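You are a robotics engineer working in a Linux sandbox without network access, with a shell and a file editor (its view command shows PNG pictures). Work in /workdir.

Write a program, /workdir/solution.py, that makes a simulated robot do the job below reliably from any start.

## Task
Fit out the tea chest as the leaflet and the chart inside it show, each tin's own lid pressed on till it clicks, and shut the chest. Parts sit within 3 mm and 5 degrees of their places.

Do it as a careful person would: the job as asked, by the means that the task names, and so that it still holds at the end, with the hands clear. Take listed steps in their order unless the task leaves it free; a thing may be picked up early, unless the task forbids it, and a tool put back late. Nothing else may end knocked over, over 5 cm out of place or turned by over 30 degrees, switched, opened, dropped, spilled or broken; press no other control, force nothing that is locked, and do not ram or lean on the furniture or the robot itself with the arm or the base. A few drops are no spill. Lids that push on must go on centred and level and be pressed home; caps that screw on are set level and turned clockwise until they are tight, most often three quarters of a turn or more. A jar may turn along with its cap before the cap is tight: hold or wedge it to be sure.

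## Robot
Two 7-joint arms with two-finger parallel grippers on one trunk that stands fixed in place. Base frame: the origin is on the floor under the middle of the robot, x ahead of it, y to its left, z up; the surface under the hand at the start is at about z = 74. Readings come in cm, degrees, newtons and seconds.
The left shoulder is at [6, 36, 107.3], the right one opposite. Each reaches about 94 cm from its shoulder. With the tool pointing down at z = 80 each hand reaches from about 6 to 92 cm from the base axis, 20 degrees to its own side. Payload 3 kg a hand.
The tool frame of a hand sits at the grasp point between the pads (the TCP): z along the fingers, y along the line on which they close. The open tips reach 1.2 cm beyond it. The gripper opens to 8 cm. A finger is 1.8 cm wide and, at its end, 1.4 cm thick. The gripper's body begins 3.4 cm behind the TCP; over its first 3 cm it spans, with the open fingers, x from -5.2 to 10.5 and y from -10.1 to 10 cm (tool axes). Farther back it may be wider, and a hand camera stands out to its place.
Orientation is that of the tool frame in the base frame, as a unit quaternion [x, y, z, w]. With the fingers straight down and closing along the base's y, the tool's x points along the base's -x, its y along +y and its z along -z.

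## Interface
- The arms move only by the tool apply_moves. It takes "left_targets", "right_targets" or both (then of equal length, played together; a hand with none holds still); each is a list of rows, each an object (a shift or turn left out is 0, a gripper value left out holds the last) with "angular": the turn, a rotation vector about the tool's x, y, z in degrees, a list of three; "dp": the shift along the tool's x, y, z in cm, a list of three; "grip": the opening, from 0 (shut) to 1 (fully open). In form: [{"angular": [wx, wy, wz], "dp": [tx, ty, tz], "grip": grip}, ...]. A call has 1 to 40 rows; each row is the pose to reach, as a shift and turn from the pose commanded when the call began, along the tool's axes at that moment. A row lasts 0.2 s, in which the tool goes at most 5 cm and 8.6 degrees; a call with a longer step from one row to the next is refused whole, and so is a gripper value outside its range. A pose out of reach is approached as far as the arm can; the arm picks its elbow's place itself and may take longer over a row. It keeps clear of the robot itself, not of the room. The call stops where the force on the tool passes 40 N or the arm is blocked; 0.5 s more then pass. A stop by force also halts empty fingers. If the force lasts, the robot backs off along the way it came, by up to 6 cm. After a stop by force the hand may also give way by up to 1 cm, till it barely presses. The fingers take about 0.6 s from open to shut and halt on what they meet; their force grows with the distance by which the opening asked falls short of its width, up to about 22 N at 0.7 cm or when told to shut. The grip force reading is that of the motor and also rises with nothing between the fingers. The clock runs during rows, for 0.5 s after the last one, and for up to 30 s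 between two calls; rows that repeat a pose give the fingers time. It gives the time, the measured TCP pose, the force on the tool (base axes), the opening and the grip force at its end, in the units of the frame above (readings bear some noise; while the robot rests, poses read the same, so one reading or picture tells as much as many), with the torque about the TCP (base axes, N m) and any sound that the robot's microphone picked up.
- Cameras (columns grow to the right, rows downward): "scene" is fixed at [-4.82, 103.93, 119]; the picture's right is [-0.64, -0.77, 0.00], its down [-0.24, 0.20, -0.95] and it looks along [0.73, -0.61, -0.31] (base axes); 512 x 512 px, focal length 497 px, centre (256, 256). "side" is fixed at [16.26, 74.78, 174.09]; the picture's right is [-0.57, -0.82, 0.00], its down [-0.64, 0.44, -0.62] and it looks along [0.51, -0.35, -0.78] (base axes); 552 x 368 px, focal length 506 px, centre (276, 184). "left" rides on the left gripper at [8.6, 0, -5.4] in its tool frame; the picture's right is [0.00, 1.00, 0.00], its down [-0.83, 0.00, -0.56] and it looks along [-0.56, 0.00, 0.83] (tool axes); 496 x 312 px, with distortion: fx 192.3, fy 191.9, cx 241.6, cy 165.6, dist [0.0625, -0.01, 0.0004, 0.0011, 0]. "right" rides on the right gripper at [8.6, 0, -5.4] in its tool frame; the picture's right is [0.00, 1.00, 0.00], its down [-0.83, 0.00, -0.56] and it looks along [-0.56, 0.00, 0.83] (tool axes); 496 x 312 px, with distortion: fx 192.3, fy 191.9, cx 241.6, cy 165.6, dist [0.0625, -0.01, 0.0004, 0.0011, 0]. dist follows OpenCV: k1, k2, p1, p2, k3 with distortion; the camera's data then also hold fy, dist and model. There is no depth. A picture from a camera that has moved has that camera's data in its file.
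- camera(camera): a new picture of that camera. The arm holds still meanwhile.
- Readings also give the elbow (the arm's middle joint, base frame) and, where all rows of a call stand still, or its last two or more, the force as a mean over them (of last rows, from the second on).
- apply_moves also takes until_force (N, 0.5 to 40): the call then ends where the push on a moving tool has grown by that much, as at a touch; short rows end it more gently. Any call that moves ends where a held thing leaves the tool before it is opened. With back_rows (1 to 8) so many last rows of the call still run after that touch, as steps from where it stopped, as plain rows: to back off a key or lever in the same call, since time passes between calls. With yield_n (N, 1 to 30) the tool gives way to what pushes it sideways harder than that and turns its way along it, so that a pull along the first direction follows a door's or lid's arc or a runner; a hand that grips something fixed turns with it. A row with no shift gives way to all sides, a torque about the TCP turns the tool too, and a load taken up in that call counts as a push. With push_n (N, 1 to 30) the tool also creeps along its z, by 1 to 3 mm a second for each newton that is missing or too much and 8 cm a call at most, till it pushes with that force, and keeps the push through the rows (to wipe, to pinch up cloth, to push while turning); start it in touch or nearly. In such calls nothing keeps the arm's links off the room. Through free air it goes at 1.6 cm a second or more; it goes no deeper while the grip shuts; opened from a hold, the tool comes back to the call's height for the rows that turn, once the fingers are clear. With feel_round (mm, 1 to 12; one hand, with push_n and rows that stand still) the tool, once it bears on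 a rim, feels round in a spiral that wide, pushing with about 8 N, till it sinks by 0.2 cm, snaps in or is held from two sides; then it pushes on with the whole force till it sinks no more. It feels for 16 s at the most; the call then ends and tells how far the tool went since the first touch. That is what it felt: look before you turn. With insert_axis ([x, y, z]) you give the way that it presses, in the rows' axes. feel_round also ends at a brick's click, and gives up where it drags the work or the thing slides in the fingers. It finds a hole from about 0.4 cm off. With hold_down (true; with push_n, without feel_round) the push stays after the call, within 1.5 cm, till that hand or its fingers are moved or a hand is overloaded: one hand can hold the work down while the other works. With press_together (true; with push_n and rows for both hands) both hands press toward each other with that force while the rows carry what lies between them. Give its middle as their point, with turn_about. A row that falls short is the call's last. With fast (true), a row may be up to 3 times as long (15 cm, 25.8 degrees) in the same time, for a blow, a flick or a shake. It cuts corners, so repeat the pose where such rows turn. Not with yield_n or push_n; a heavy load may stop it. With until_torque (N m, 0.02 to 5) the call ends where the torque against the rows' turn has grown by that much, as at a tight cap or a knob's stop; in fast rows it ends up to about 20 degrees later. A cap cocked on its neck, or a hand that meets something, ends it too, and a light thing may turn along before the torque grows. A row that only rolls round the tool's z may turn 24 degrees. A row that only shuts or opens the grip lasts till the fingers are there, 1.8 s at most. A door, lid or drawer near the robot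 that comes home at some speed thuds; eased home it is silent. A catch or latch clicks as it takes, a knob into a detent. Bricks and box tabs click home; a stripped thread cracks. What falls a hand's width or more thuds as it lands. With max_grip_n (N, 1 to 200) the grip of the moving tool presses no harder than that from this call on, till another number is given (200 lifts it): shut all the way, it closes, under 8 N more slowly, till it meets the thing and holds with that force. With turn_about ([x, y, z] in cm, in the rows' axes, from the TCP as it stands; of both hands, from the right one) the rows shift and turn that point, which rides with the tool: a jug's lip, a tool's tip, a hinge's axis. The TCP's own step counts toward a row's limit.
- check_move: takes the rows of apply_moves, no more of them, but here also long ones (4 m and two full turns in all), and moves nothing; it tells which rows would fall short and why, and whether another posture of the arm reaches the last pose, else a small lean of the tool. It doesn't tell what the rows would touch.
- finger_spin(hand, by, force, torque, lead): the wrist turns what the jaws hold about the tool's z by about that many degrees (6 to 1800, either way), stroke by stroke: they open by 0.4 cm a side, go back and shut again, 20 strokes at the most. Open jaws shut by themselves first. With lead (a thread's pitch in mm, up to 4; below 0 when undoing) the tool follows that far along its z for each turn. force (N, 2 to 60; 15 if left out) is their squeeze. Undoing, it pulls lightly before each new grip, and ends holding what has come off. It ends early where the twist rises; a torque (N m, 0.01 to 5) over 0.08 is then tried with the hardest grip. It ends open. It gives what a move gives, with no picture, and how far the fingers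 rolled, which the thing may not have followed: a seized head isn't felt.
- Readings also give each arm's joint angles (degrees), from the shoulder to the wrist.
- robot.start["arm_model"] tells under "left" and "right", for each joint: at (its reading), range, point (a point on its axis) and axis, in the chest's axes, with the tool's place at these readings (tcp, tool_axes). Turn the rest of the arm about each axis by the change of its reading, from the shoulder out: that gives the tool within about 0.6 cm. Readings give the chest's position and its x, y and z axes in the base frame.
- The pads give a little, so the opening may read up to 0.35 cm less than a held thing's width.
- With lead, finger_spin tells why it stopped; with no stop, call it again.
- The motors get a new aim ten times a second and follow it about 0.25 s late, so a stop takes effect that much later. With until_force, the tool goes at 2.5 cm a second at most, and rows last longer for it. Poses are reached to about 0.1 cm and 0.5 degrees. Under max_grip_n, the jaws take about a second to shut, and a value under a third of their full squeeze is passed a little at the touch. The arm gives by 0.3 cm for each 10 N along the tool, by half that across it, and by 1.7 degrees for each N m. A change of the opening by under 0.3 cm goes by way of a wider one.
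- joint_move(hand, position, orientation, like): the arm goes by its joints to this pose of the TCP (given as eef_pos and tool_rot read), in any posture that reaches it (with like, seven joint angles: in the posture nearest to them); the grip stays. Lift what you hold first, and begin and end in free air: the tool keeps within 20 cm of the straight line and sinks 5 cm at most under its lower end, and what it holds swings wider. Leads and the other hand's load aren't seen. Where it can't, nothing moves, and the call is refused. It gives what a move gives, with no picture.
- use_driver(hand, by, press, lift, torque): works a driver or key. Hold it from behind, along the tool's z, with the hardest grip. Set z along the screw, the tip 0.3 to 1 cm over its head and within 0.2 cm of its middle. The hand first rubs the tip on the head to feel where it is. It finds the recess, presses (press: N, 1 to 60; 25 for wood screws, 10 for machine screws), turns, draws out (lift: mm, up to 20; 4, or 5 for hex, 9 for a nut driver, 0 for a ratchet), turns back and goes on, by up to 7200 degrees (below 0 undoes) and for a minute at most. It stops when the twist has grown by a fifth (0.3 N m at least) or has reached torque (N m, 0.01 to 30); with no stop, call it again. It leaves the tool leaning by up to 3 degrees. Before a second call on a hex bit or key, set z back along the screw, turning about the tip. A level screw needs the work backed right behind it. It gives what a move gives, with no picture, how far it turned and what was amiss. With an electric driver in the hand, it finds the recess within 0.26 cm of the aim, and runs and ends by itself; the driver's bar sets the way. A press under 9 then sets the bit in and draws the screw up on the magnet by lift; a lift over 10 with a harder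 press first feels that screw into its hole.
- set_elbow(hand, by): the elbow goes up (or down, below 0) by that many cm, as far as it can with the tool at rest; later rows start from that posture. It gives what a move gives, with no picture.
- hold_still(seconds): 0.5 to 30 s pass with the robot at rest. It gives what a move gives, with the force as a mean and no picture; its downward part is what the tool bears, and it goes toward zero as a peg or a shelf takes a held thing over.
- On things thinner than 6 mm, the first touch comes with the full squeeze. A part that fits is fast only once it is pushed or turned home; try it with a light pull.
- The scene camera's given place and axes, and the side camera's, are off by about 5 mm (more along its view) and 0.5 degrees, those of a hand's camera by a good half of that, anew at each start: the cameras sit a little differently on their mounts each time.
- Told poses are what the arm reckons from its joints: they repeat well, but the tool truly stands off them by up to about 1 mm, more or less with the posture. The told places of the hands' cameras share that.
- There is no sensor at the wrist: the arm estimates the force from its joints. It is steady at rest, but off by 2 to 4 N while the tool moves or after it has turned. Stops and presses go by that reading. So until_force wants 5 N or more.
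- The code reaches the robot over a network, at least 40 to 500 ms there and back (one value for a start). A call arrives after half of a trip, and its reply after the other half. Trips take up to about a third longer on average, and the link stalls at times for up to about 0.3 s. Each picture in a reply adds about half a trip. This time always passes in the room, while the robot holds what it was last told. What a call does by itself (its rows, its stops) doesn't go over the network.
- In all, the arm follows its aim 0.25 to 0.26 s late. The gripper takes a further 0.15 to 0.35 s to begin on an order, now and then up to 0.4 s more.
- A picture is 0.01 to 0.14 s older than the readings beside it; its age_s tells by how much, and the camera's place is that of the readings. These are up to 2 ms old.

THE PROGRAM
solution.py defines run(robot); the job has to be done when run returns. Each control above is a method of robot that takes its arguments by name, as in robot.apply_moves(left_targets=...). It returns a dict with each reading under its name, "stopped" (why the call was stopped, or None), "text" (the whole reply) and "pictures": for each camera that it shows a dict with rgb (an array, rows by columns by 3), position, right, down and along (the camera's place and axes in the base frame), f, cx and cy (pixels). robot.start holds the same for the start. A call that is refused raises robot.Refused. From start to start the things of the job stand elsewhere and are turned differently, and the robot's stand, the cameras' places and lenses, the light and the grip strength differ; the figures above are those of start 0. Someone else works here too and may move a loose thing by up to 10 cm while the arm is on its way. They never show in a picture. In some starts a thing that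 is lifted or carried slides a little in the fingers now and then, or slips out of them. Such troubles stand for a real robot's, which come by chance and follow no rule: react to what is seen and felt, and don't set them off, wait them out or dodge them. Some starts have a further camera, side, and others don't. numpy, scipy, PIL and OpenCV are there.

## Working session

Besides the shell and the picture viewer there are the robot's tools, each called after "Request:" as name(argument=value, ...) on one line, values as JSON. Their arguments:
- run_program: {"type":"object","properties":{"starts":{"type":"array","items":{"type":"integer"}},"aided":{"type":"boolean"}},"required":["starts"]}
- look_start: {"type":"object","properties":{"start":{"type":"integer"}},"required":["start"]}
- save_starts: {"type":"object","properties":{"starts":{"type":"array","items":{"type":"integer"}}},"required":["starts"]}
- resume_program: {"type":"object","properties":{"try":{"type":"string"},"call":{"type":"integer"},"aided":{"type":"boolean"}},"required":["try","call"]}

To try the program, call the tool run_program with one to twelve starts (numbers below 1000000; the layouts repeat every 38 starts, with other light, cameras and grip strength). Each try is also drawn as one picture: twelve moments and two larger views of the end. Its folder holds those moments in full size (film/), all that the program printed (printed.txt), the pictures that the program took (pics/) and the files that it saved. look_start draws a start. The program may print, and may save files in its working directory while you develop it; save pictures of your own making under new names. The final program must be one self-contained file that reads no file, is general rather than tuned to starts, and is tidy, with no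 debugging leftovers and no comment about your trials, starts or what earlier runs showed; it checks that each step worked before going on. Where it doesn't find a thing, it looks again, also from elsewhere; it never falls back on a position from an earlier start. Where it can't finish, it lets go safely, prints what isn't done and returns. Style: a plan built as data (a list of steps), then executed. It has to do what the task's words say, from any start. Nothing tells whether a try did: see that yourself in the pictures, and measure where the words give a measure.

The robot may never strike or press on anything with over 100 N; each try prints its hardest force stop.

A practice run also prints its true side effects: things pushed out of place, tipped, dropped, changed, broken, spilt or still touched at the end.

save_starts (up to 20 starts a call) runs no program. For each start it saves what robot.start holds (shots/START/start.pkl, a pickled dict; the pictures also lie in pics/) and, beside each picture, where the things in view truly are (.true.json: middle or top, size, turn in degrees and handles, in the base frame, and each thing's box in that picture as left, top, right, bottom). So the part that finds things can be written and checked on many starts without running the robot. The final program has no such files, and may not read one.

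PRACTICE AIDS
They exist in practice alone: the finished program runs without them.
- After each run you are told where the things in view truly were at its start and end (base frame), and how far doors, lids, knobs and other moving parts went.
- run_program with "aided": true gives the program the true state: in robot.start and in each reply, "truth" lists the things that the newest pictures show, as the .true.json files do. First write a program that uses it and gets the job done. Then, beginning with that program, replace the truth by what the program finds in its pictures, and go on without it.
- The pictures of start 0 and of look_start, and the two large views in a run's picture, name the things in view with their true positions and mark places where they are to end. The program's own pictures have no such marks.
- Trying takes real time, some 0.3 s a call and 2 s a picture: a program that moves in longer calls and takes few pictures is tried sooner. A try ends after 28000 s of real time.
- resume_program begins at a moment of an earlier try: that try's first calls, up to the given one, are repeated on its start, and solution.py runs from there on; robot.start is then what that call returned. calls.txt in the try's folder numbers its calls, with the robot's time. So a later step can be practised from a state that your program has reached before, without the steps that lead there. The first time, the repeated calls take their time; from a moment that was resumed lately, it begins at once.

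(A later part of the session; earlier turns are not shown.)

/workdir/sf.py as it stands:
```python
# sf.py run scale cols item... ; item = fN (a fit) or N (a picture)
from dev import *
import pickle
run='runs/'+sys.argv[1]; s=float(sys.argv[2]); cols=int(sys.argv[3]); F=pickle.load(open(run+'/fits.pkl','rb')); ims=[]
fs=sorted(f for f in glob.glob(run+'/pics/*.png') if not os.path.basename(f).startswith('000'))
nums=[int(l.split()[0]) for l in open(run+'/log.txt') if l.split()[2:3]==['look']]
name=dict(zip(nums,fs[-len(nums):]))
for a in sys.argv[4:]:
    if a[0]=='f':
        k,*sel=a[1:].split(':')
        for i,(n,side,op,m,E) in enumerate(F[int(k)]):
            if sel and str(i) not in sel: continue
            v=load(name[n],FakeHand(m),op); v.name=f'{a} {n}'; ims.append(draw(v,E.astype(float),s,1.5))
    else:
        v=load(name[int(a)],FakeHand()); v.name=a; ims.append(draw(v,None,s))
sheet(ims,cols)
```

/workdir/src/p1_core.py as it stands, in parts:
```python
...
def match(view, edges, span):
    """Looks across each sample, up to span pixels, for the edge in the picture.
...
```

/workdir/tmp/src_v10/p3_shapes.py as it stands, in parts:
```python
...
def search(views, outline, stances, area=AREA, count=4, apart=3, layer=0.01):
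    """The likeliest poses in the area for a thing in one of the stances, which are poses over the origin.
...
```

View /workdir/runs/036_start22/film.png

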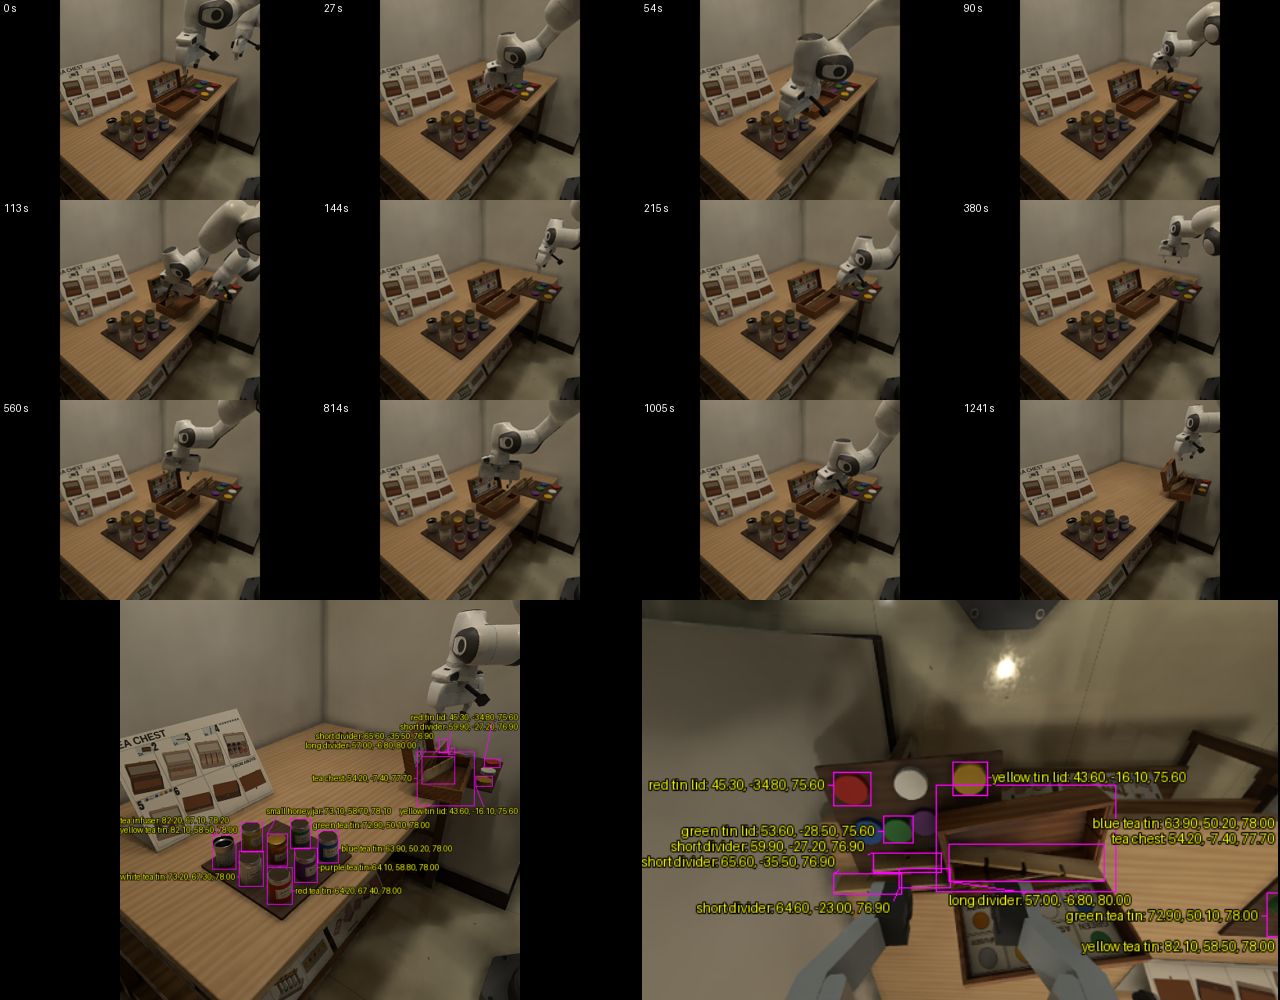

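```bash
cd /workdir; sed -n '/=== step 3 after call 18/,$p' runs/036_start22/log.txt | grep -v "fit#\|look_over\|sweep" | cut -c1-250 | head -70; python sf.py 036_start22 1.9 2 57 58 82 84 86 94
```

```text
=== step 3 after call 183: fit the long divider
   hunt long divider [69.0, 27.0, 74.0] [69.4, 27.2, 81.9] 164 176 0.38
   hunt long divider [64.0, 14.0, 74.0] [69.4, 26.8, 79.6] 4 175 0.68
   hunt long divider [69.0, 27.0, 74.0] [69.5, 27.2, 81.8] 165 176 0.38
   hunt long divider [64.0, 38.0, 74.0] [69.4, 27.0, 79.7] 4 -5 0.73
   hunt long divider [69.0, 27.0, 74.0] [69.5, 27.2, 82.0] 165 176 0.38
   hunt long divider [66.0, -10.0, 74.0] [76.8, -19.3, 76.3] 27 178 0.3
   hunt long divider [68.0, 62.0, 74.0] [68.9, 27.8, 83.4] 22 -3 0.52
   hunt long divider [69.0, 28.0, 74.0] [69.5, 27.6, 79.6] 4 175 0.49
   hunt long divider [82.0, 10.0, 74.0] [69.4, 26.7, 79.6] 4 175 0.58
   hunt long divider [69.0, 27.0, 74.0] [69.3, 26.8, 79.8] 6 174 0.59
   any grip [0.0, -3.2, 3.5] 162 15.0 -94 165 0.4944355344095472
264 l travel<set_up<fetch n11  p[68.7, 30.0, 84.7] c[-0.95, 3.05, 10.65] h-94 F[0.3, -1.7, -1.0] w2.6   
265 l feel<set_up<fetch n16 {'until_force': 5} p[69.7, 30.1, 81.0] c[0.05, 3.23, 6.89] h-94 F[0.0, -1.0, -0.2] w2.6   
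266 l grip<seize<set_up n1  p[69.6, 30.1, 80.9] c[-0.07, 3.26, 6.85] h-94 F[-3.3, -1.1, 0.5] w0.75   
267 l set_up<fetch<take_divider n5  p[69.7, 30.1, 83.8] c[-0.01, 3.23, 9.77] h-94 F[-0.6, -0.2, -7.1] w0.57   
   place [-7.31, 2.0, 0.9] -180 0.709645378126322
268 l travel<set_up<fetch n21  p[53.0, -4.3, 82.5] c[-13.52, -32.54, 8.4] h-89 F[-1.3, 13.1, 13.5] w0.57   
269 l feel<set_up<fetch n20 {'until_force': 5} p[53.0, -4.5, 82.6] c[-13.51, -32.76, 8.56] h-89 F[3.0, 0.0, -0.4] w0.55  stopped in row 4 (left hand): F 
270 l feel<set_up<fetch n21 {'until_force': 5} p[52.9, -4.5, 82.6] c[-13.58, -32.75, 8.49] h-89 F[0.9, 4.2, -1.7] w0.57  stopped in row 3 (left hand): F 
271 l feel<set_up<fetch n21 {'until_force': 5} p[53.0, -4.5, 82.6] c[-13.54, -32.76, 8.49] h-89 F[2.7, 5.8, -0.5] w0.55  stopped in row 4 (left hand): F 
272 l grip<set_up<fetch n1  p[53.0, -4.6, 82.6] c[-13.5, -32.78, 8.49] h-89 F[-0.2, -0.3, -0.1] w1.74   
273 l set_up<fetch<take_divider n5  p[52.9, -4.6, 85.3] c[-13.63, -32.82, 11.25] h-90 F[-0.6, 0.9, -1.2] w1.74   
274 l set_up<fetch<take_divider n2  p[53.0, -4.6, 93.3] c[-13.54, -32.83, 19.2] h-90 F[0.2, 1.1, -0.9] w1.74   
!!! setback the long divider was not stood up
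    cpu 434.6
275 l get_clear<stand_back<recover n5  p[53.0, -4.6, 97.3] c[-13.56, -32.79, 23.23] h-90 F[-0.7, 0.4, -0.9] w1.74   
290 l get_clear<stand_back<recover n4  p[56.0, 64.0, 98.0] c[10.07, 71.08, 23.97] h0 F[1.4, 1.7, -0.6] w8.01   
305 l get_clear<stand_back<recover n4  p[56.0, 64.0, 98.1] c[10.05, 71.24, 24.04] h0 F[2.0, 0.8, -2.9] w8.01   
320 l get_clear<stand_back<wind_up n5  p[56.0, 64.0, 98.1] c[10.07, 71.14, 24.0] h-0 F[2.5, 1.2, -2.1] w8.01   
321 l travel<slide_tray<return_tray n18  p[37.0, -3.5, 92.0] c[-9.92, 4.01, 17.9] h-39 F[1.6, 1.3, -1.5] w8.01   
322 r slide_tray<return_tray<wind_up n16  p[65.2, -12.4, 88.0] c[18.13, -5.34, 13.96] h90 F[-1.3, 0.7, 3.5] w3.3 : [26.7, -29.0, 131.6] stopped in row 16 (right hand): the force on the tool passed its limit at 43 N (the readings are from after the st
323 r slide_tray<return_tray<wind_up n17  p[35.0, -19.0, 105.1] c[-12.14, -11.45, 31.07] h-0 F[0.9, 0.9, 0.4] w3.3 : [-7.42, -37.59, 136.98]  ['stops so far: 1, the hardest at 43 N']
324 l travel<look_from<slide_tray n5  p[55.0, -3.7, 100.1] c[8.11, 3.52, 26.01] h-25 F[2.5, 2.1, -1.5] w8.01   ['stops so far: 1, the hardest at 43 N']
325 l look look_from<slide_tray<return_tray
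```

View /workdir/tmp/a.png

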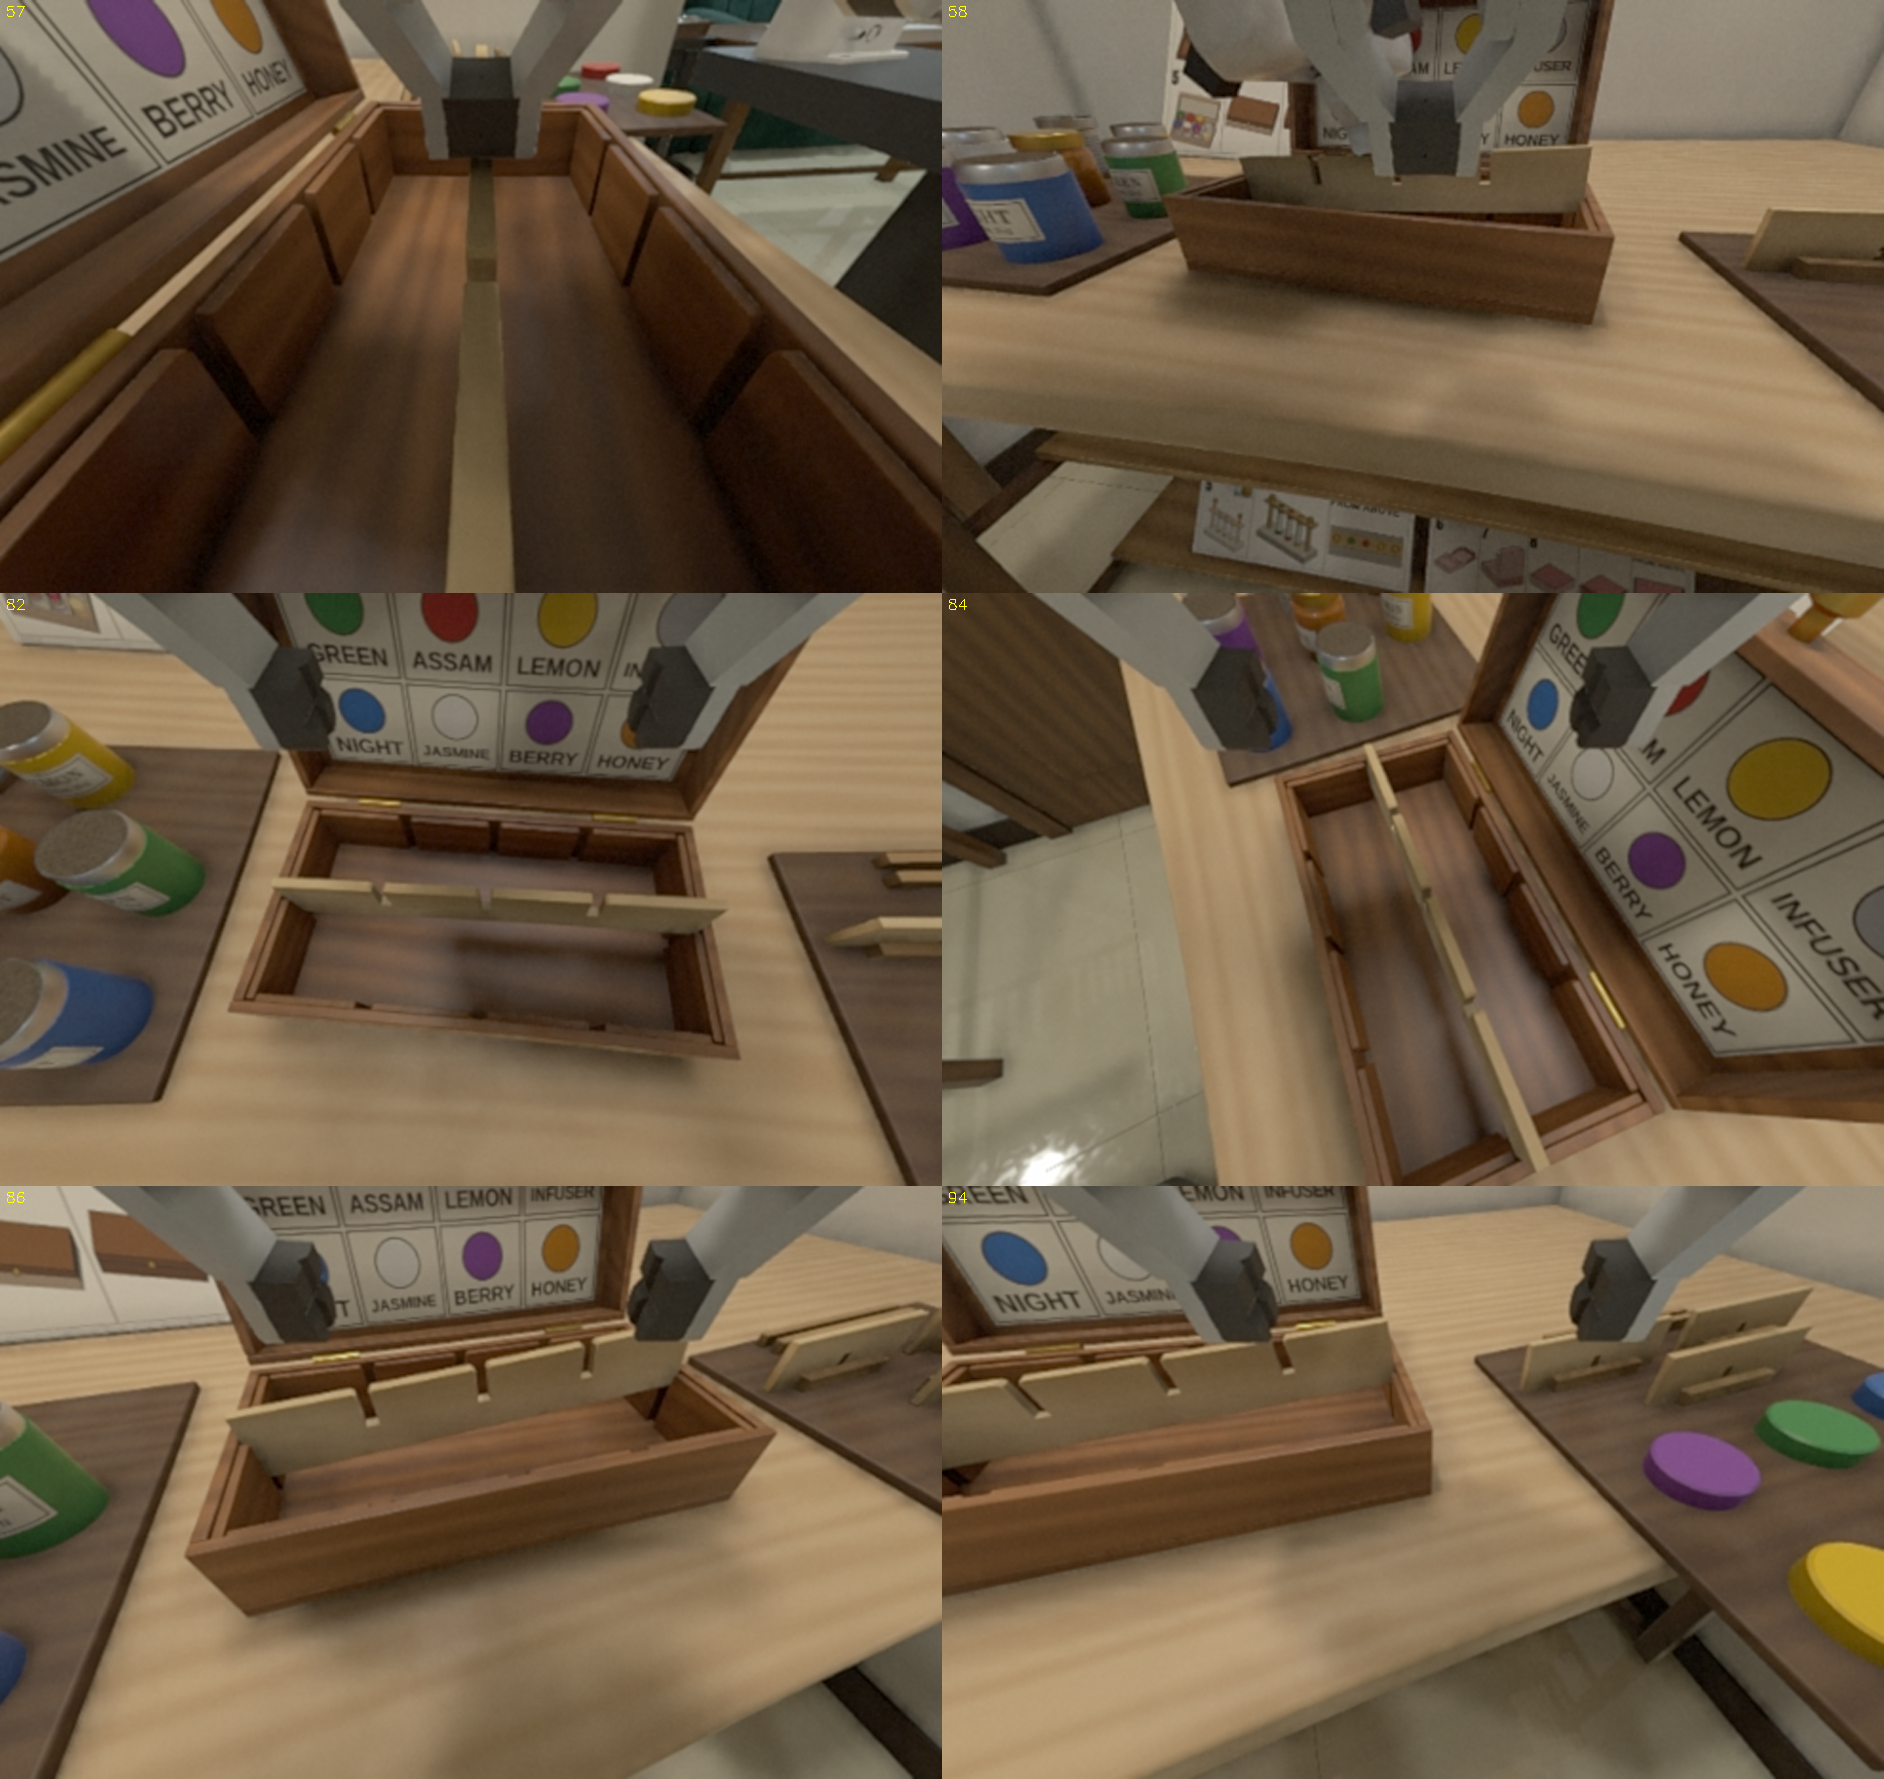

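```bash
cd /workdir; for s in 26 27 29 31; do echo "#### $s"; grep -v "fit#\|look_over\|sweep" runs/036_start$s/log.txt | grep -B7 -A1 "setback" | cut -c1-210; grep "hunt \|any grip\|place \|note" runs/036_start$s/log.txt; done
```

```text
#### 26
106 l travel<look_from<take_divider n8  p[64.6, -5.9, 81.9] c[-12.09, -33.58, 7.93] h-91 F[0.4, -1.3, 0.2] w2.81   
107 l look look_from<take_divider<fit_divider
108 l take_divider<fit_divider<carry_out n1  p[64.5, -6.0, 80.8] c[-12.19, -33.69, 6.8] h-91 F[-0.5, -1.3, -0.7] w2.81   
109 l pick<take_divider<fit_divider n5 {'until_force': 7} p[64.6, -5.8, 78.3] c[-12.08, -33.55, 4.32] h-90 F[0.7, 1.2, -0.5] w2.81   
110 l grip<seize<pick n1  p[64.5, -5.8, 78.3] c[-12.1, -33.55, 4.31] h-90 F[-0.7, -0.2, -0.1] w0.53   
111 l pick<take_divider<fit_divider n3  p[64.5, -5.8, 80.3] c[-12.12, -33.54, 6.33] h-90 F[2.2, -0.1, -1.3] w0.53   
112 l travel<fit_divider<carry_out n23  p[66.0, -0.6, 86.1] c[-10.38, -28.4, 12.05] h-73 F[0.5, 2.0, -0.4] w0.0  stopped in row 8 (left hand): the held thing left the tool; the commanded pose is now the measure
!!! setback the first short divider has left the hand
    cpu 0.3
--
139 l look look_from<take_divider<fit_divider
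140 l travel<look_from<take_divider n8  p[64.7, 0.4, 81.9] c[-11.69, -27.36, 7.9] h-91 F[1.4, -0.3, -0.4] w2.81   
141 l look look_from<take_divider<fit_divider
142 l take_divider<fit_divider<carry_out n1  p[64.7, 0.4, 80.8] c[-11.74, -27.4, 6.74] h-91 F[0.7, 0.8, 0.7] w2.81   
143 l pick<take_divider<fit_divider n5 {'until_force': 7} p[64.6, 0.3, 78.4] c[-11.76, -27.43, 4.41] h-91 F[-0.3, 0.0, -0.6] w2.81   
144 l grip<seize<pick n1  p[64.6, 0.3, 78.4] c[-11.78, -27.44, 4.43] h-91 F[-0.7, 0.6, -1.5] w0.53   
145 l pick<take_divider<fit_divider n3  p[64.6, 0.4, 80.4] c[-11.78, -27.36, 6.38] h-91 F[-0.4, 0.0, -0.7] w0.0   
!!! setback the first short divider has left the hand
    cpu 27.1
--
333 l look look_from<spot<find_label
   spot yellow tin [-0.06, 0.05, 0.0] 0.94 90 0.17
   label 12.976314585724026
   grip -40.0 12.000000000000028 0.6578106826765189 0.47257602425890344
334 l travel<look_from<spot n9  p[82.5, 57.6, 84.3] c[8.54, 29.06, 10.33] h-26 F[-2.5, -1.7, 0.7] w6.61   
335 l look look_from<spot<take_round
   spot yellow tin [-0.08, 0.46, 0.0] 0.35 34 0.34
!!! setback the yellow tin is not where it was
    cpu 0.8
   hunt first short divider [67.0, -3.0, 74.0] [64.7, -1.6, 76.9] 1 -1 0.66
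   hunt first short divider [65.0, -2.0, 74.0] [64.7, -1.3, 76.9] 0 -1 0.52
   hunt first short divider [64.0, 14.0, 74.0] [64.9, -1.6, 77.5] 169 178 0.57
   hunt first short divider [65.0, -2.0, 74.0] [64.7, -1.3, 76.9] 0 -1 0.49
   hunt first short divider [64.0, 38.0, 74.0] [74.1, 42.7, 74.0] 92 -55 0.55
   hunt first short divider [74.0, 43.0, 74.0] [83.6, 27.9, 80.9] 169 177 0.46
   hunt first short divider [84.0, 28.0, 74.0] [65.0, -2.2, 77.8] 168 -176 0.35
   hunt first short divider [66.0, -10.0, 74.0] [64.8, -1.2, 76.9] 3 -1 0.58
   hunt first short divider [65.0, -1.0, 74.0] [64.7, -1.3, 76.9] 0 -1 0.51
   hunt first short divider [68.0, 62.0, 74.0] [60.1, 60.1, 77.2] 10 0 0.38
   hunt first short divider [82.0, 10.0, 74.0] [64.6, -1.2, 76.9] 180 178 0.62
   hunt first short divider [65.0, -1.0, 74.0] [64.7, -1.3, 76.9] 0 -1 0.52
   hunt first short divider [84.0, 44.0, 74.0] [97.7, 54.9, 76.0] 9 163 0.35
   any grip [0.0, 0.0, 5.4] 180 0 11 180 0.6057326317930747
   place [-7.31, -4.6, 0.9] 0 0.6975739989878923
   note tight [0.49] 1.77
   note tight [0.45] 1.73
   note tight [0.48] 1.76
   note tight [0.47] 1.68
#### 27
198 l take_round<insert<fit_item n1  p[82.5, 66.9, 83.2] c[10.46, 39.01, 9.2] h0 F[-1.0, -1.2, -0.1] w6.62   
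199 l pick<take_round<insert n5 {'until_force': 7} p[82.4, 66.9, 81.0] c[10.38, 39.04, 6.97] h-0 F[0.4, 0.4, 1.4] w6.62   
200 l grip<seize<pick n1  p[82.4, 66.9, 81.0] c[10.36, 39.03, 6.92] h-0 F[0.4, -0.1, 1.1] w4.9   
201 l pick<take_round<insert n3  p[82.4, 66.9, 82.9] c[10.35, 39.01, 8.86] h-0 F[0.7, -0.4, -0.1] w4.82   
202 l travel<look_from<insert n29  p[72.4, 18.5, 88.8] c[0.14, -9.33, 14.77] h-40 F[1.6, -0.8, 1.4] w4.82   
203 l look look_from<insert<fit_item
   in hand [0.11, 0.13, -0.61] [-0.4, -1.6, 0.1] 0.61 35
!!! setback the infuser is not to be made out in the fingers
    cpu 0.9
204 l get_clear<stand_back<recover n4  p[72.4, 18.5, 92.8] c[0.08, -9.24, 18.72] h-40 F[1.2, -0.1, 2.2] w4.82   
=== step 11 after call 212: fill cell 4 of the back row
213 l travel<look_from<insert n11  p[72.4, 18.6, 88.8] c[0.14, -9.21, 14.72] h-40 F[1.1, 0.3, 1.9] w4.82   
214 l look look_from<insert<fit_item
   in hand [-0.26, 0.03, -0.16] [-0.2, 3.8, 0.1] 0.58 35
!!! setback the infuser is not to be made out in the fingers
    cpu 0.4
   note tight [0.2] 1.38
   note tight [0.49] 1.94
   hunt infuser [83.0, 67.0, 74.0] [82.4, 67.1, 78.3] 2 0 0.85
#### 29
 74 l start_divider<fit_divider<carry_out n4  p[70.5, 33.7, 83.5] c[-2.21, 6.26, 9.48] h12 F[1.4, -2.2, 4.7] w0.55   
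 75 l settle<start_divider<fit_divider n1  p[70.6, 33.7, 83.6] c[-2.17, 6.33, 9.59] h12 F[1.2, -3.5, 4.5] w0.55   
 76 l start_divider<fit_divider<carry_out n33 {'until_force': 14} p[70.5, 33.7, 81.8] c[-2.2, 6.31, 7.83] h12 F[0.4, 1.4, 1.1] w0.55   
 77 l look watch_divider<start_divider<fit_divider
 78 r look watch_divider<start_divider<fit_divider
   in hand [-0.19, 0.09, -0.33] [0.1, 2.2, -0.0] 0.75 91
 79 l fit_divider<carry_out n18 {'until_force': 18} p[70.6, 33.7, 78.5] c[-2.15, 6.22, 4.49] h12 F[-1.1, -0.2, -0.3] w0.55  stopped in row 18 (left hand): F 
!!! setback the second short divider stuck in its grooves
    cpu 2.1
--
219 l grip<seize<pick n1  p[81.8, 68.3, 80.9] c[15.86, 37.91, 6.92] h-0 F[-0.2, -1.4, 0.1] w4.9   
220 l pick<take_round<insert n3  p[81.8, 68.3, 82.8] c[15.9, 37.89, 8.84] h-0 F[-0.7, -1.2, 0.4] w4.81   
221 l travel<look_from<insert n31  p[76.0, 18.9, 88.7] c[0.26, -9.3, 14.7] h-28 F[-0.3, -0.9, -0.6] w4.81   
222 l look look_from<insert<fit_item
   in hand [-0.0, 0.03, 0.26] [0.0, 1.6, -0.0] 0.66 39
223 l insert<fit_item<carry_out n4  p[78.6, 19.6, 86.3] c[2.98, -9.16, 12.25] h-28 F[-1.0, -0.5, -0.4] w3.81   
224 l set_down<insert<fit_item n10 {'until_force': 7} p[78.6, 19.5, 86.1] c[2.94, -9.27, 12.13] h-28 F[0.2, 0.3, -1.4] w0.0  stopped in row 1 (left hand): the held thing left the tool; the commanded pose is now
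!!! setback the infuser missed its cell
    cpu 1.0
--
282 r set_up<fetch<take_round n6  p[66.6, -8.1, 82.6] c[-14.44, -33.87, 8.64] h27 F[0.5, 1.1, -0.2] w5.53 : [24.3, -16.5, 126.1]  
283 r set_up<fetch<take_round n3  p[66.5, -8.1, 90.7] c[-14.53, -33.84, 16.66] h27 F[1.7, 1.2, 0.7] w5.53 : [20.59, -18.21, 130.4]  
284 r park_right<set_up<fetch n10  p[35.0, -19.1, 104.8] c[-47.53, -38.33, 30.82] h-0 F[-0.8, 1.8, -0.4] w5.53 : [-13.11, -17.0, 125.71]  
   grip -40.0 12.000000000000028 3.23910235738345 0.492525722768967
285 l travel<look_from<spot n13  p[66.7, -8.0, 84.6] c[-14.24, -33.81, 10.56] h-10 F[2.5, 1.8, -0.1] w6.57   
286 l look look_from<spot<take_round
   spot infuser [-0.33, -0.04, 0.0] 0.44 35 0.1
!!! setback the infuser is not where it was
    cpu 82.7
--
   in hand [-0.0, -0.09, -0.08] [0.2, -0.9, -0.0] 0.76 61
   held label -4.860813729507129 1
450 l set_down<reseat<centre n7 {'until_force': 7} p[75.1, 37.8, 82.1] c[3.12, 9.41, 8.1] h56 F[-1.5, 0.6, 1.6] w5.08   
451 l set_down<reseat<centre n5 {'until_force': 5} p[75.1, 37.8, 81.8] c[3.14, 9.43, 7.83] h56 F[0.2, 0.5, 0.1] w5.08  stopped in row 4 (left hand): F 
452 l grip<let_go<set_down n1  p[75.1, 37.8, 81.8] c[3.14, 9.43, 7.83] h56 F[0.2, 0.3, 0.0] w5.98   
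453 l set_down<reseat<centre n5  p[75.1, 37.8, 83.8] c[3.15, 9.42, 9.8] h56 F[0.7, 0.4, -2.5] w5.98   
   note tight [-0.12] 1.32
!!! setback something is in the left hand's way
    cpu 1.9
   note tight [0.41] 1.91
   hunt infuser [79.0, 19.0, 74.0] [78.5, 19.5, 82.4] 154 -174 0.31
   hunt infuser [64.0, 14.0, 74.0] [80.2, 20.2, 81.0] 151 -171 0.58
   hunt infuser [80.0, 20.0, 74.0] [81.3, 20.5, 81.5] 117 -164 0.41
   any grip [0.68, 0.18, 2.2] 90 0 2 151 0.3286722360306739
   note tight [0.44] 14.13
   place [-7.31, -4.6, 0.9] 0 0.7035409776783782
   hunt infuser [68.0, -8.0, 74.0] [67.6, -7.6, 78.4] 179 180 0.58
   any grip [0.0, 0.0, 0.8] 0 0 -15 179 0.4411357537834218
   place [-7.31, -4.6, 0.9] 0 0.7005289291077625
   note tight [0.48] 1.8
   note tight [0.44] 1.69
   note tight [-0.12] 1.32
   note tight [0.24] 1.6
   note tight [0.43] 1.73
#### 31
   in hand [0.17, 0.09, -0.08] [0.0, 0.5, -0.1] 0.78 95
 74 l start_divider<fit_divider<carry_out n5  p[68.8, 32.7, 83.6] c[-2.02, 6.18, 9.49] h-5 F[-1.2, 0.1, -2.8] w0.53   
 75 l start_divider<fit_divider<carry_out n33 {'until_force': 14} p[68.9, 32.7, 81.8] c[-1.88, 6.17, 7.78] h-5 F[1.6, 1.4, 1.3] w0.53   
 76 l look watch_divider<start_divider<fit_divider
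 77 r look watch_divider<start_divider<fit_divider
   in hand [-0.09, -0.1, -0.39] [0.1, 2.0, -0.2] 0.75 94
 78 l fit_divider<carry_out n18 {'until_force': 18} p[69.0, 32.7, 78.5] c[-1.77, 6.21, 4.45] h-5 F[-0.9, 0.6, 1.6] w0.53  stopped in row 18 (left hand): F 
!!! setback the second short divider stuck in its grooves
    cpu 2.2
--
127 l travel<look_from<take_divider n8  p[62.6, -7.1, 81.9] c[-4.78, -33.9, 7.88] h-94 F[0.6, -0.8, 1.8] w2.83   
128 l look look_from<take_divider<fit_divider
129 l take_divider<fit_divider<carry_out n1  p[62.6, -6.9, 80.9] c[-4.78, -33.68, 6.81] h-93 F[-0.8, -0.5, 2.1] w2.83   
130 l pick<take_divider<fit_divider n5 {'until_force': 7} p[62.6, -7.0, 78.4] c[-4.83, -33.85, 4.33] h-94 F[1.7, 0.6, 0.3] w2.83   
131 l grip<seize<pick n1  p[62.6, -7.0, 78.5] c[-4.75, -33.77, 4.46] h-94 F[1.7, 1.5, 1.5] w0.53   
132 l pick<take_divider<fit_divider n3  p[62.6, -7.0, 80.5] c[-4.81, -33.76, 6.4] h-94 F[2.1, -1.0, -0.4] w0.45   
133 l travel<fit_divider<carry_out n22  p[63.2, -2.7, 86.1] c[-4.54, -29.43, 12.03] h-80 F[0.9, 0.8, 0.4] w0.0  stopped in row 8 (left hand): the held thing left the tool; the commanded pose is now the measured
!!! setback the first short divider has left the hand
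    cpu 0.3
   hunt first short divider [64.0, -5.0, 74.0] [65.3, -8.1, 76.5] 90 78 0.77
   any grip [-0.95, 3.2, 2.0] 90 0.0 -89 180 0.3678416938786879
   place [-7.31, 0.0, 0.9] 0 0.7156006920592612
   note tight [0.48] 1.71
   note tight [0.26] 1.5
   note tight [0.49] 1.72
```

```bash
cd /workdir; python - <<'EOF'
import glob,re,numpy as np
A=[]
for f in glob.glob('runs/03*/log.txt')+glob.glob('runs/02*/log.txt'):
    L=[l for l in open(f) if re.match(r'\s*\d+ l ',l)]
    for a,b in zip(L,L[1:]):
        if 'grip<seize' in a and ' F[' in b and 'w0.0' not in b:
            fa,fb=[eval(re.search(r' F(\[.*?\])',x)[1]) for x in (a,b)]
            A.append((fb[2],fb[2]-fa[2],'set_up' in a))
A=np.array(A); print(len(A),np.sort(A[:,0])[:10],np.sort(A[:,1])[:10].round(1)); print(np.sort(A[A[:,2]>0,0])[:8])
EOF
sed -n 60,153p src/p3_shapes.py; sed -n 229,355p src/p3_shapes.py
```

```text
370 [-7.1 -5.1 -4.8 -4.6 -4.5 -4.4 -4.2 -3.7 -3.3 -3.3] [-11.6  -7.6  -6.7  -4.5  -4.3  -4.3  -4.1  -4.1  -3.8  -3.8]
[-7.1 -2.9 -2.6 -2.2 -2.  -1.9 -1.9 -1.9]
LINER_HALF = (5.88, 12.09)
CELL = 6.2
HINGE = (7.05, 0, 5.45)
COVER_OPEN = 103.6
COVER_LOW, COVER_HIGH = (-13.85, -13.07, 0.05), (-0.16, 13.07, 3.22)
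OVERHEAD = -3.0     # an eye behind this x sees the chest from above rather than from the front
CHART_DEPTH = 2.75
CHART_DISCS = {(row, column): (-up, (1.5 - column) * 5.91, CHART_DEPTH)
               for row, up in enumerate((10.53, 4.92)) for column in range(4)}


def cover_frame(angle):
    return Pose(HINGE, turn(Y, angle))


def chest_outline(eye):
    (x, y), (inner_x, inner_y), edges = CHEST_HALF, LINER_HALF, []
    for start, end, ((n1, facing1), (n2, facing2)) in box_edges((-x, -y, 0.23), (x, y, RIM), eye):
        if start[1] != end[1] and (start[0] > 0 or eye[0] > OVERHEAD):
            continue
        if (facing1 > 0) != (facing2 > 0):
            edges.append(line(start, end, n1 + n2, step=0.7))
        elif facing1 > 0 and n2[2] > 0:
            edges.append(line(start, end, -n1, step=0.7))
    for side in (-1, 1):
        if side > 0 or eye[0] > OVERHEAD:
            for low in np.arange(-2, 2) * CELL + 0.7:
                edges.append(line((side * inner_x, low, LINER), (side * inner_x, low + 4.8, LINER), side * X, step=0.7))
        if eye[1] * side < inner_y - 2:
            for low in (-5.2, 0.7):
                edges.append(line((low, side * inner_y, LINER), (low + 4.5, side * inner_y, LINER), side * Y, step=0.7))
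    return np.vstack(edges)


def cover_outline(eye):
    edges = []
    for start, end, ((n1, facing1), (n2, facing2)) in box_edges(COVER_LOW, COVER_HIGH, eye):
        if min(start[0], end[0]) > -1 or eye[2] > 0 and end[2] == COVER_LOW[2]:
            continue
        if (facing1 > 0) != (facing2 > 0):
            edges.append(line(start, end, n1 + n2, step=0.7))
        elif facing1 > 0 and n2[2] > 0:
            edges.append(line(start, end, -n1, step=0.7))
    if eye[2] < -4:
        edges += [ring(centre, 1.48, 1, n=16) for centre in CHART_DISCS.values()]
        edges.append(line((-1.28, -11, CHART_DEPTH), (-1.28, 11, CHART_DEPTH), -X, step=0.7))
    return np.vstack(edges)


def open_chest_outline(angle, eye):
    cover = cover_frame(angle)
    if eye[0] > OVERHEAD:
        return chest_outline(eye)
    return np.vstack([chest_outline(eye), placed(cover_outline(cover.inverse()(eye)), cover)])


def rectangle(x, y, z):
    points = np.array([(-x, -y, z), (x, -y, z), (x, y, z), (-x, y, z)])
    return np.vstack([line(a, b, unit(a + b - 2 * z * Z), step=0.8) for a, b in zip(points, np.roll(points, 1, 0))])


def block(low, high, step):
    """Points all over the faces of a box."""
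    axes = [np.linspace(a, b, int(np.ceil((b - a) / step)) + 1) for a, b in zip(low, high)]
    points = np.stack(np.meshgrid(*axes), -1).reshape(-1, 3)
    return points[np.any(np.isclose(points, low) | np.isclose(points, high), 1)]


@dataclass(frozen=True)
class Box:
    low: tuple
    high: tuple

    def gap(self, points):
        return np.max(np.maximum(self.low - points, points - self.high), -1)

    def points(self):
        return corners(self.low, self.high)

    def outline(self, eye):
        return np.vstack([line(start, end, n1 + n2, False) for start, end, ((n1, facing1), (n2, facing2))
                          in box_edges(self.low, self.high, eye) if max(facing1, facing2) > 0])


@dataclass
class Grip:
    """A way to take a thing, in the thing's frame."""
    pose: Pose
    width: float
    askew: float = 0        # the angle between the pads and the thing's faces
    settled: Pose = None    # the pose once the shut fingers have turned the thing


@dataclass(frozen=True)
        return block(*self.bounds(), 2.0)

    def core(self):
        return np.array([(0, y, z) for y in np.arange(1 - self.length / 2, self.length / 2) for z in (0.7, 2, 3.3)])

    def attitudes(self):
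        """How it may come to rest, either way up."""
        return [turn(Z, yaw) @ turn(X, rise / self.length) @ turn(Y, roll) for rise in range(-640, 641, 160)
                for yaw in np.arange(0, 180, 90 / self.length) for roll in range(-60, 91, 30)]

    def grips(self):
        """By one of its long edges, or from edge to edge, at either side of its middle."""
        grips, half = [], self.height / 2
        places = [y for y in (-9.3, -7.5, -4.2, -3.2, 3.2, 4.2, 7.5, 9.3) if abs(y) < self.length / 2]
        for y, roll, yaw, pitch in itertools.product(places, range(0, 360, 15), (-90, 90), range(-20, 21, 10)):
            middle, askew = Pose((0, y, half)), wrap(roll, 180)
            if abs(askew) <= 45:
                square = middle * Pose(R=turn(Y, roll - askew)) * tool(Z * (half - 0.5), yaw, pitch)
                grips.append(Grip(Pose(square.p, turn(Y, askew) @ square.R), 1.2, abs(askew), square))
            else:
                askew = 90 - abs(askew)
                tips = 0.95 + 0.012 * abs(pitch) - half * np.sin(np.radians(askew))
                grips.append(Grip(middle * Pose(R=turn(Y, roll)) * tool(Z * tips, yaw, pitch), self.height, askew))
        return grips

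    def marks(self, eye):
        """The edges that tell which way up it is: those of its slots."""
        edges = [np.zeros((0, 10))]
        for middle, z in self.slots:
            if abs(eye[0]) > 2 * abs(eye[1] - middle):
                for side in (-1, 1):
                    x, y = -self.radius * np.sign(eye[0] * side * (eye[1] - middle)), middle + 0.35 * side
                    edges.append(line((x, y, z - 0.65), (x, y, z + 0.65), side * Y, step=0.3))
        return np.vstack(edges)

    def groove_edges(self):
        """What shows of its empty grooves."""
        y, z = self.length / 2, LINER - FLOOR
        return np.vstack([line((x, side * (y - 0.36), z), (x, side * (y - 0.02), z), x * X, step=0.1)
                          for x in (-0.48, 0.48) for side in (-1, 1)])

    def top_edges(self):
        """What shows of it between the cells."""
        return np.vstack([line((x, y - 1.8, self.height), (x, y + 1.8, self.height), -x * X, step=0.6)
                          for x in (-self.radius, self.radius)
                          for y in np.arange(CELL / 2 - self.length // CELL * CELL / 2, self.length / 2, CELL)])

    def outline(self, eye, hidden=0.0):
        """The edges above the height hidden."""
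        slots = unsigned(self.marks(eye))
        edges = [slots[slots[:, 2] > 2]]
        for start, end, ((n1, facing1), (n2, facing2)) in box_edges(*self.bounds(hidden), eye):
            step = 0.3 if start[1] == end[1] else 0.5
            if (facing1 > 0) != (facing2 > 0) and not (hidden and end[2] == hidden):
                edges.append(line(start, end, n1 + n2, False, step))
            elif facing1 > 0.3 and n2[2] and facing2 > 0.3:
                edges.append(line(start, end, n2, True, step))
        return np.vstack(edges)


TIN = Round(6.2, 2.5, (2.19, 6.25), ((2.27, 4.94), (2.5, 0.11)), ((2.52, 0.4, 4.8),))
JAR = Round(6.4, 2.4, (2.27, 6.4), ((2.27, 5.32), (2.35, 0.22)), ((2.37, 0.6, 4.2),))
INFUSER = Round(6.6, 2.5, (2.37, 6.61), ((2.28, 4.88),), ((2.49, 5.5, 6.4), (2.25, 0.8, 4.0)),
                inside=((2.1, 6.0), (1.95, 5.4)))
LID = Round(1.4, 2.65, (2.62, 1.35), ((2.59, 0.05),), ((2.6, 0.2, 1.2),), 1.05)
SEALED_TIN = Round(6.6, 2.65, (2.62, 6.55), ((2.59, 5.25), (2.5, 0.11)), ((2.6, 5.4, 6.4), (2.52, 0.4, 4.8)))
LONG = Plate(24.9, ((-CELL, 3.05), (0, 3.05), (CELL, 3.05)), 1.7)
SHORT = Plate(12.5, ((0, 0.95),), 2.0)
CHEST_BOX = Box((-CHEST_HALF[0], -CHEST_HALF[1], 0), (*CHEST_HALF, RIM))
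CHEST_PARTS = [Box(CHEST_BOX.low, (*CHEST_HALF, FLOOR)),
               Box(CHEST_BOX.low, (-LINER_HALF[0], CHEST_HALF[1], RIM)),
               Box(CHEST_BOX.low, (CHEST_HALF[0], -LINER_HALF[1], RIM)),
               Box((LINER_HALF[0], -CHEST_HALF[1], 0), CHEST_BOX.high),
               Box((-CHEST_HALF[0], LINER_HALF[1], 0), CHEST_BOX.high)]
TABLE = Box((-99, -99, -9), (99, 99, 0))
KNOB, KNOB_WIDTH = np.array([-15.15, 0, 1.7]), 1.5
COVER_BOXES = [Box((-14.2, -13.4, CHART_DEPTH), (0, 13.4, 3.8)), Box((-14.2, -13.4, 0), (-13.25, 13.4, 3.8)),
               Box((-14.2, 12.5, 0), (0, 13.4, 3.8)), Box((-14.2, -13.4, 0), (0, -12.5, 3.8)),
               Box(KNOB - (0.5, 0.7, 0.7), KNOB + (1.0, 0.7, 0.7))]

# The parts tray's frame lies on the table under its middle, with x towards the long divider.
TRAY_HALF = (15.5, 14.5)
TRAY_TOP = 0.9
RAIL_HEIGHT, RAILS_WIDTH = 1.2, 2.3
HOLDERS = {"long divider": (13.73, 0), "first short divider": (3.7, 0),
           "second short divider": (8.73, 7.5), "third short divider": (8.73, -7.5)}
TRAY_BOARD = Box((-TRAY_HALF[0], -TRAY_HALF[1], 0), (*TRAY_HALF, TRAY_TOP))
RAILS = [Box((x + side - 0.4, y - 0.3 * plate.length, TRAY_TOP),
             (x + side + 0.4, y + 0.3 * plate.length, TRAY_TOP + RAIL_HEIGHT))
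         for (x, y), plate in zip(HOLDERS.values(), (LONG, SHORT, SHORT, SHORT)) for side in (-0.75, 0.75)]
GROOVES = {"long divider": Pose(Z * FLOOR), "second short divider": Pose.flat(0, CELL, FLOOR, 90),
           "third short divider": Pose.flat(0, 0, FLOOR, 90), "first short divider": Pose.flat(0, -CELL, FLOOR, 90)}

HAND_BODY = [Box((-1.7, -10.1, -10), (1.7, 10.1, -3.4)), Box((-2.5, -8.0, -10), (2.5, 8.0, -3.4)),
             Box((-3.15, -5.0, -10), (3.15, 5.0, -3.4)), Box((-5.2, -1.3, -8), (-3.15, 1.3, -3.4)),
             Box((6.0, -2.2, -9), (10.3, 2.2, -4.0)), Box((-4.5, -4.5, -22), (4.5, 4.5, -10))]
FINGER = [Box((-0.9, 0, -0.6), (0.9, 1.4, 1.2)), Box((-1.0, 0.9, -3.4), (1.0, 2.5, -1.2))]
BODY_POINTS = np.vstack([block(box.low, box.high, step)
                         for box, step in zip(HAND_BODY, (1.2, 1.5, 1.5, 1.5, 1.2, 2.3))])
FINGER_POINTS = np.vstack([block(box.low, box.high, step) for box, step in zip(FINGER, (0.6, 0.8))])


def finger_frames(opening):
    return [Pose(R=turn(Z, yaw)) * Pose(Y * opening / 2) for yaw in (0, 180)]


def hand_points(opening):
    return np.vstack([BODY_POINTS, *(frame(FINGER_POINTS) for frame in finger_frames(opening))])


def hand_solids(pose, opening):
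    fingers = [(pose * frame, box) for frame in finger_frames(opening) for box in FINGER]
    return [(pose, box) for box in HAND_BODY] + fingers


def gap(points, solids):
    """The least gap between the points and some solids, each a frame and a shape."""
    return min(shape.gap(frame.inverse()(points)).min() for frame, shape in solids)


def tray_outline(dividers, eye=None):
    edges = [rectangle(*TRAY_HALF, TRAY_TOP)]
    for name in dividers:
        frame = Pose((*HOLDERS[name], TRAY_TOP))
        plate = LONG if name.startswith("long") else SHORT
        edges.append(placed(plate.outline(frame.inverse()(eye), RAIL_HEIGHT), frame))
    return np.vstack(edges)
```

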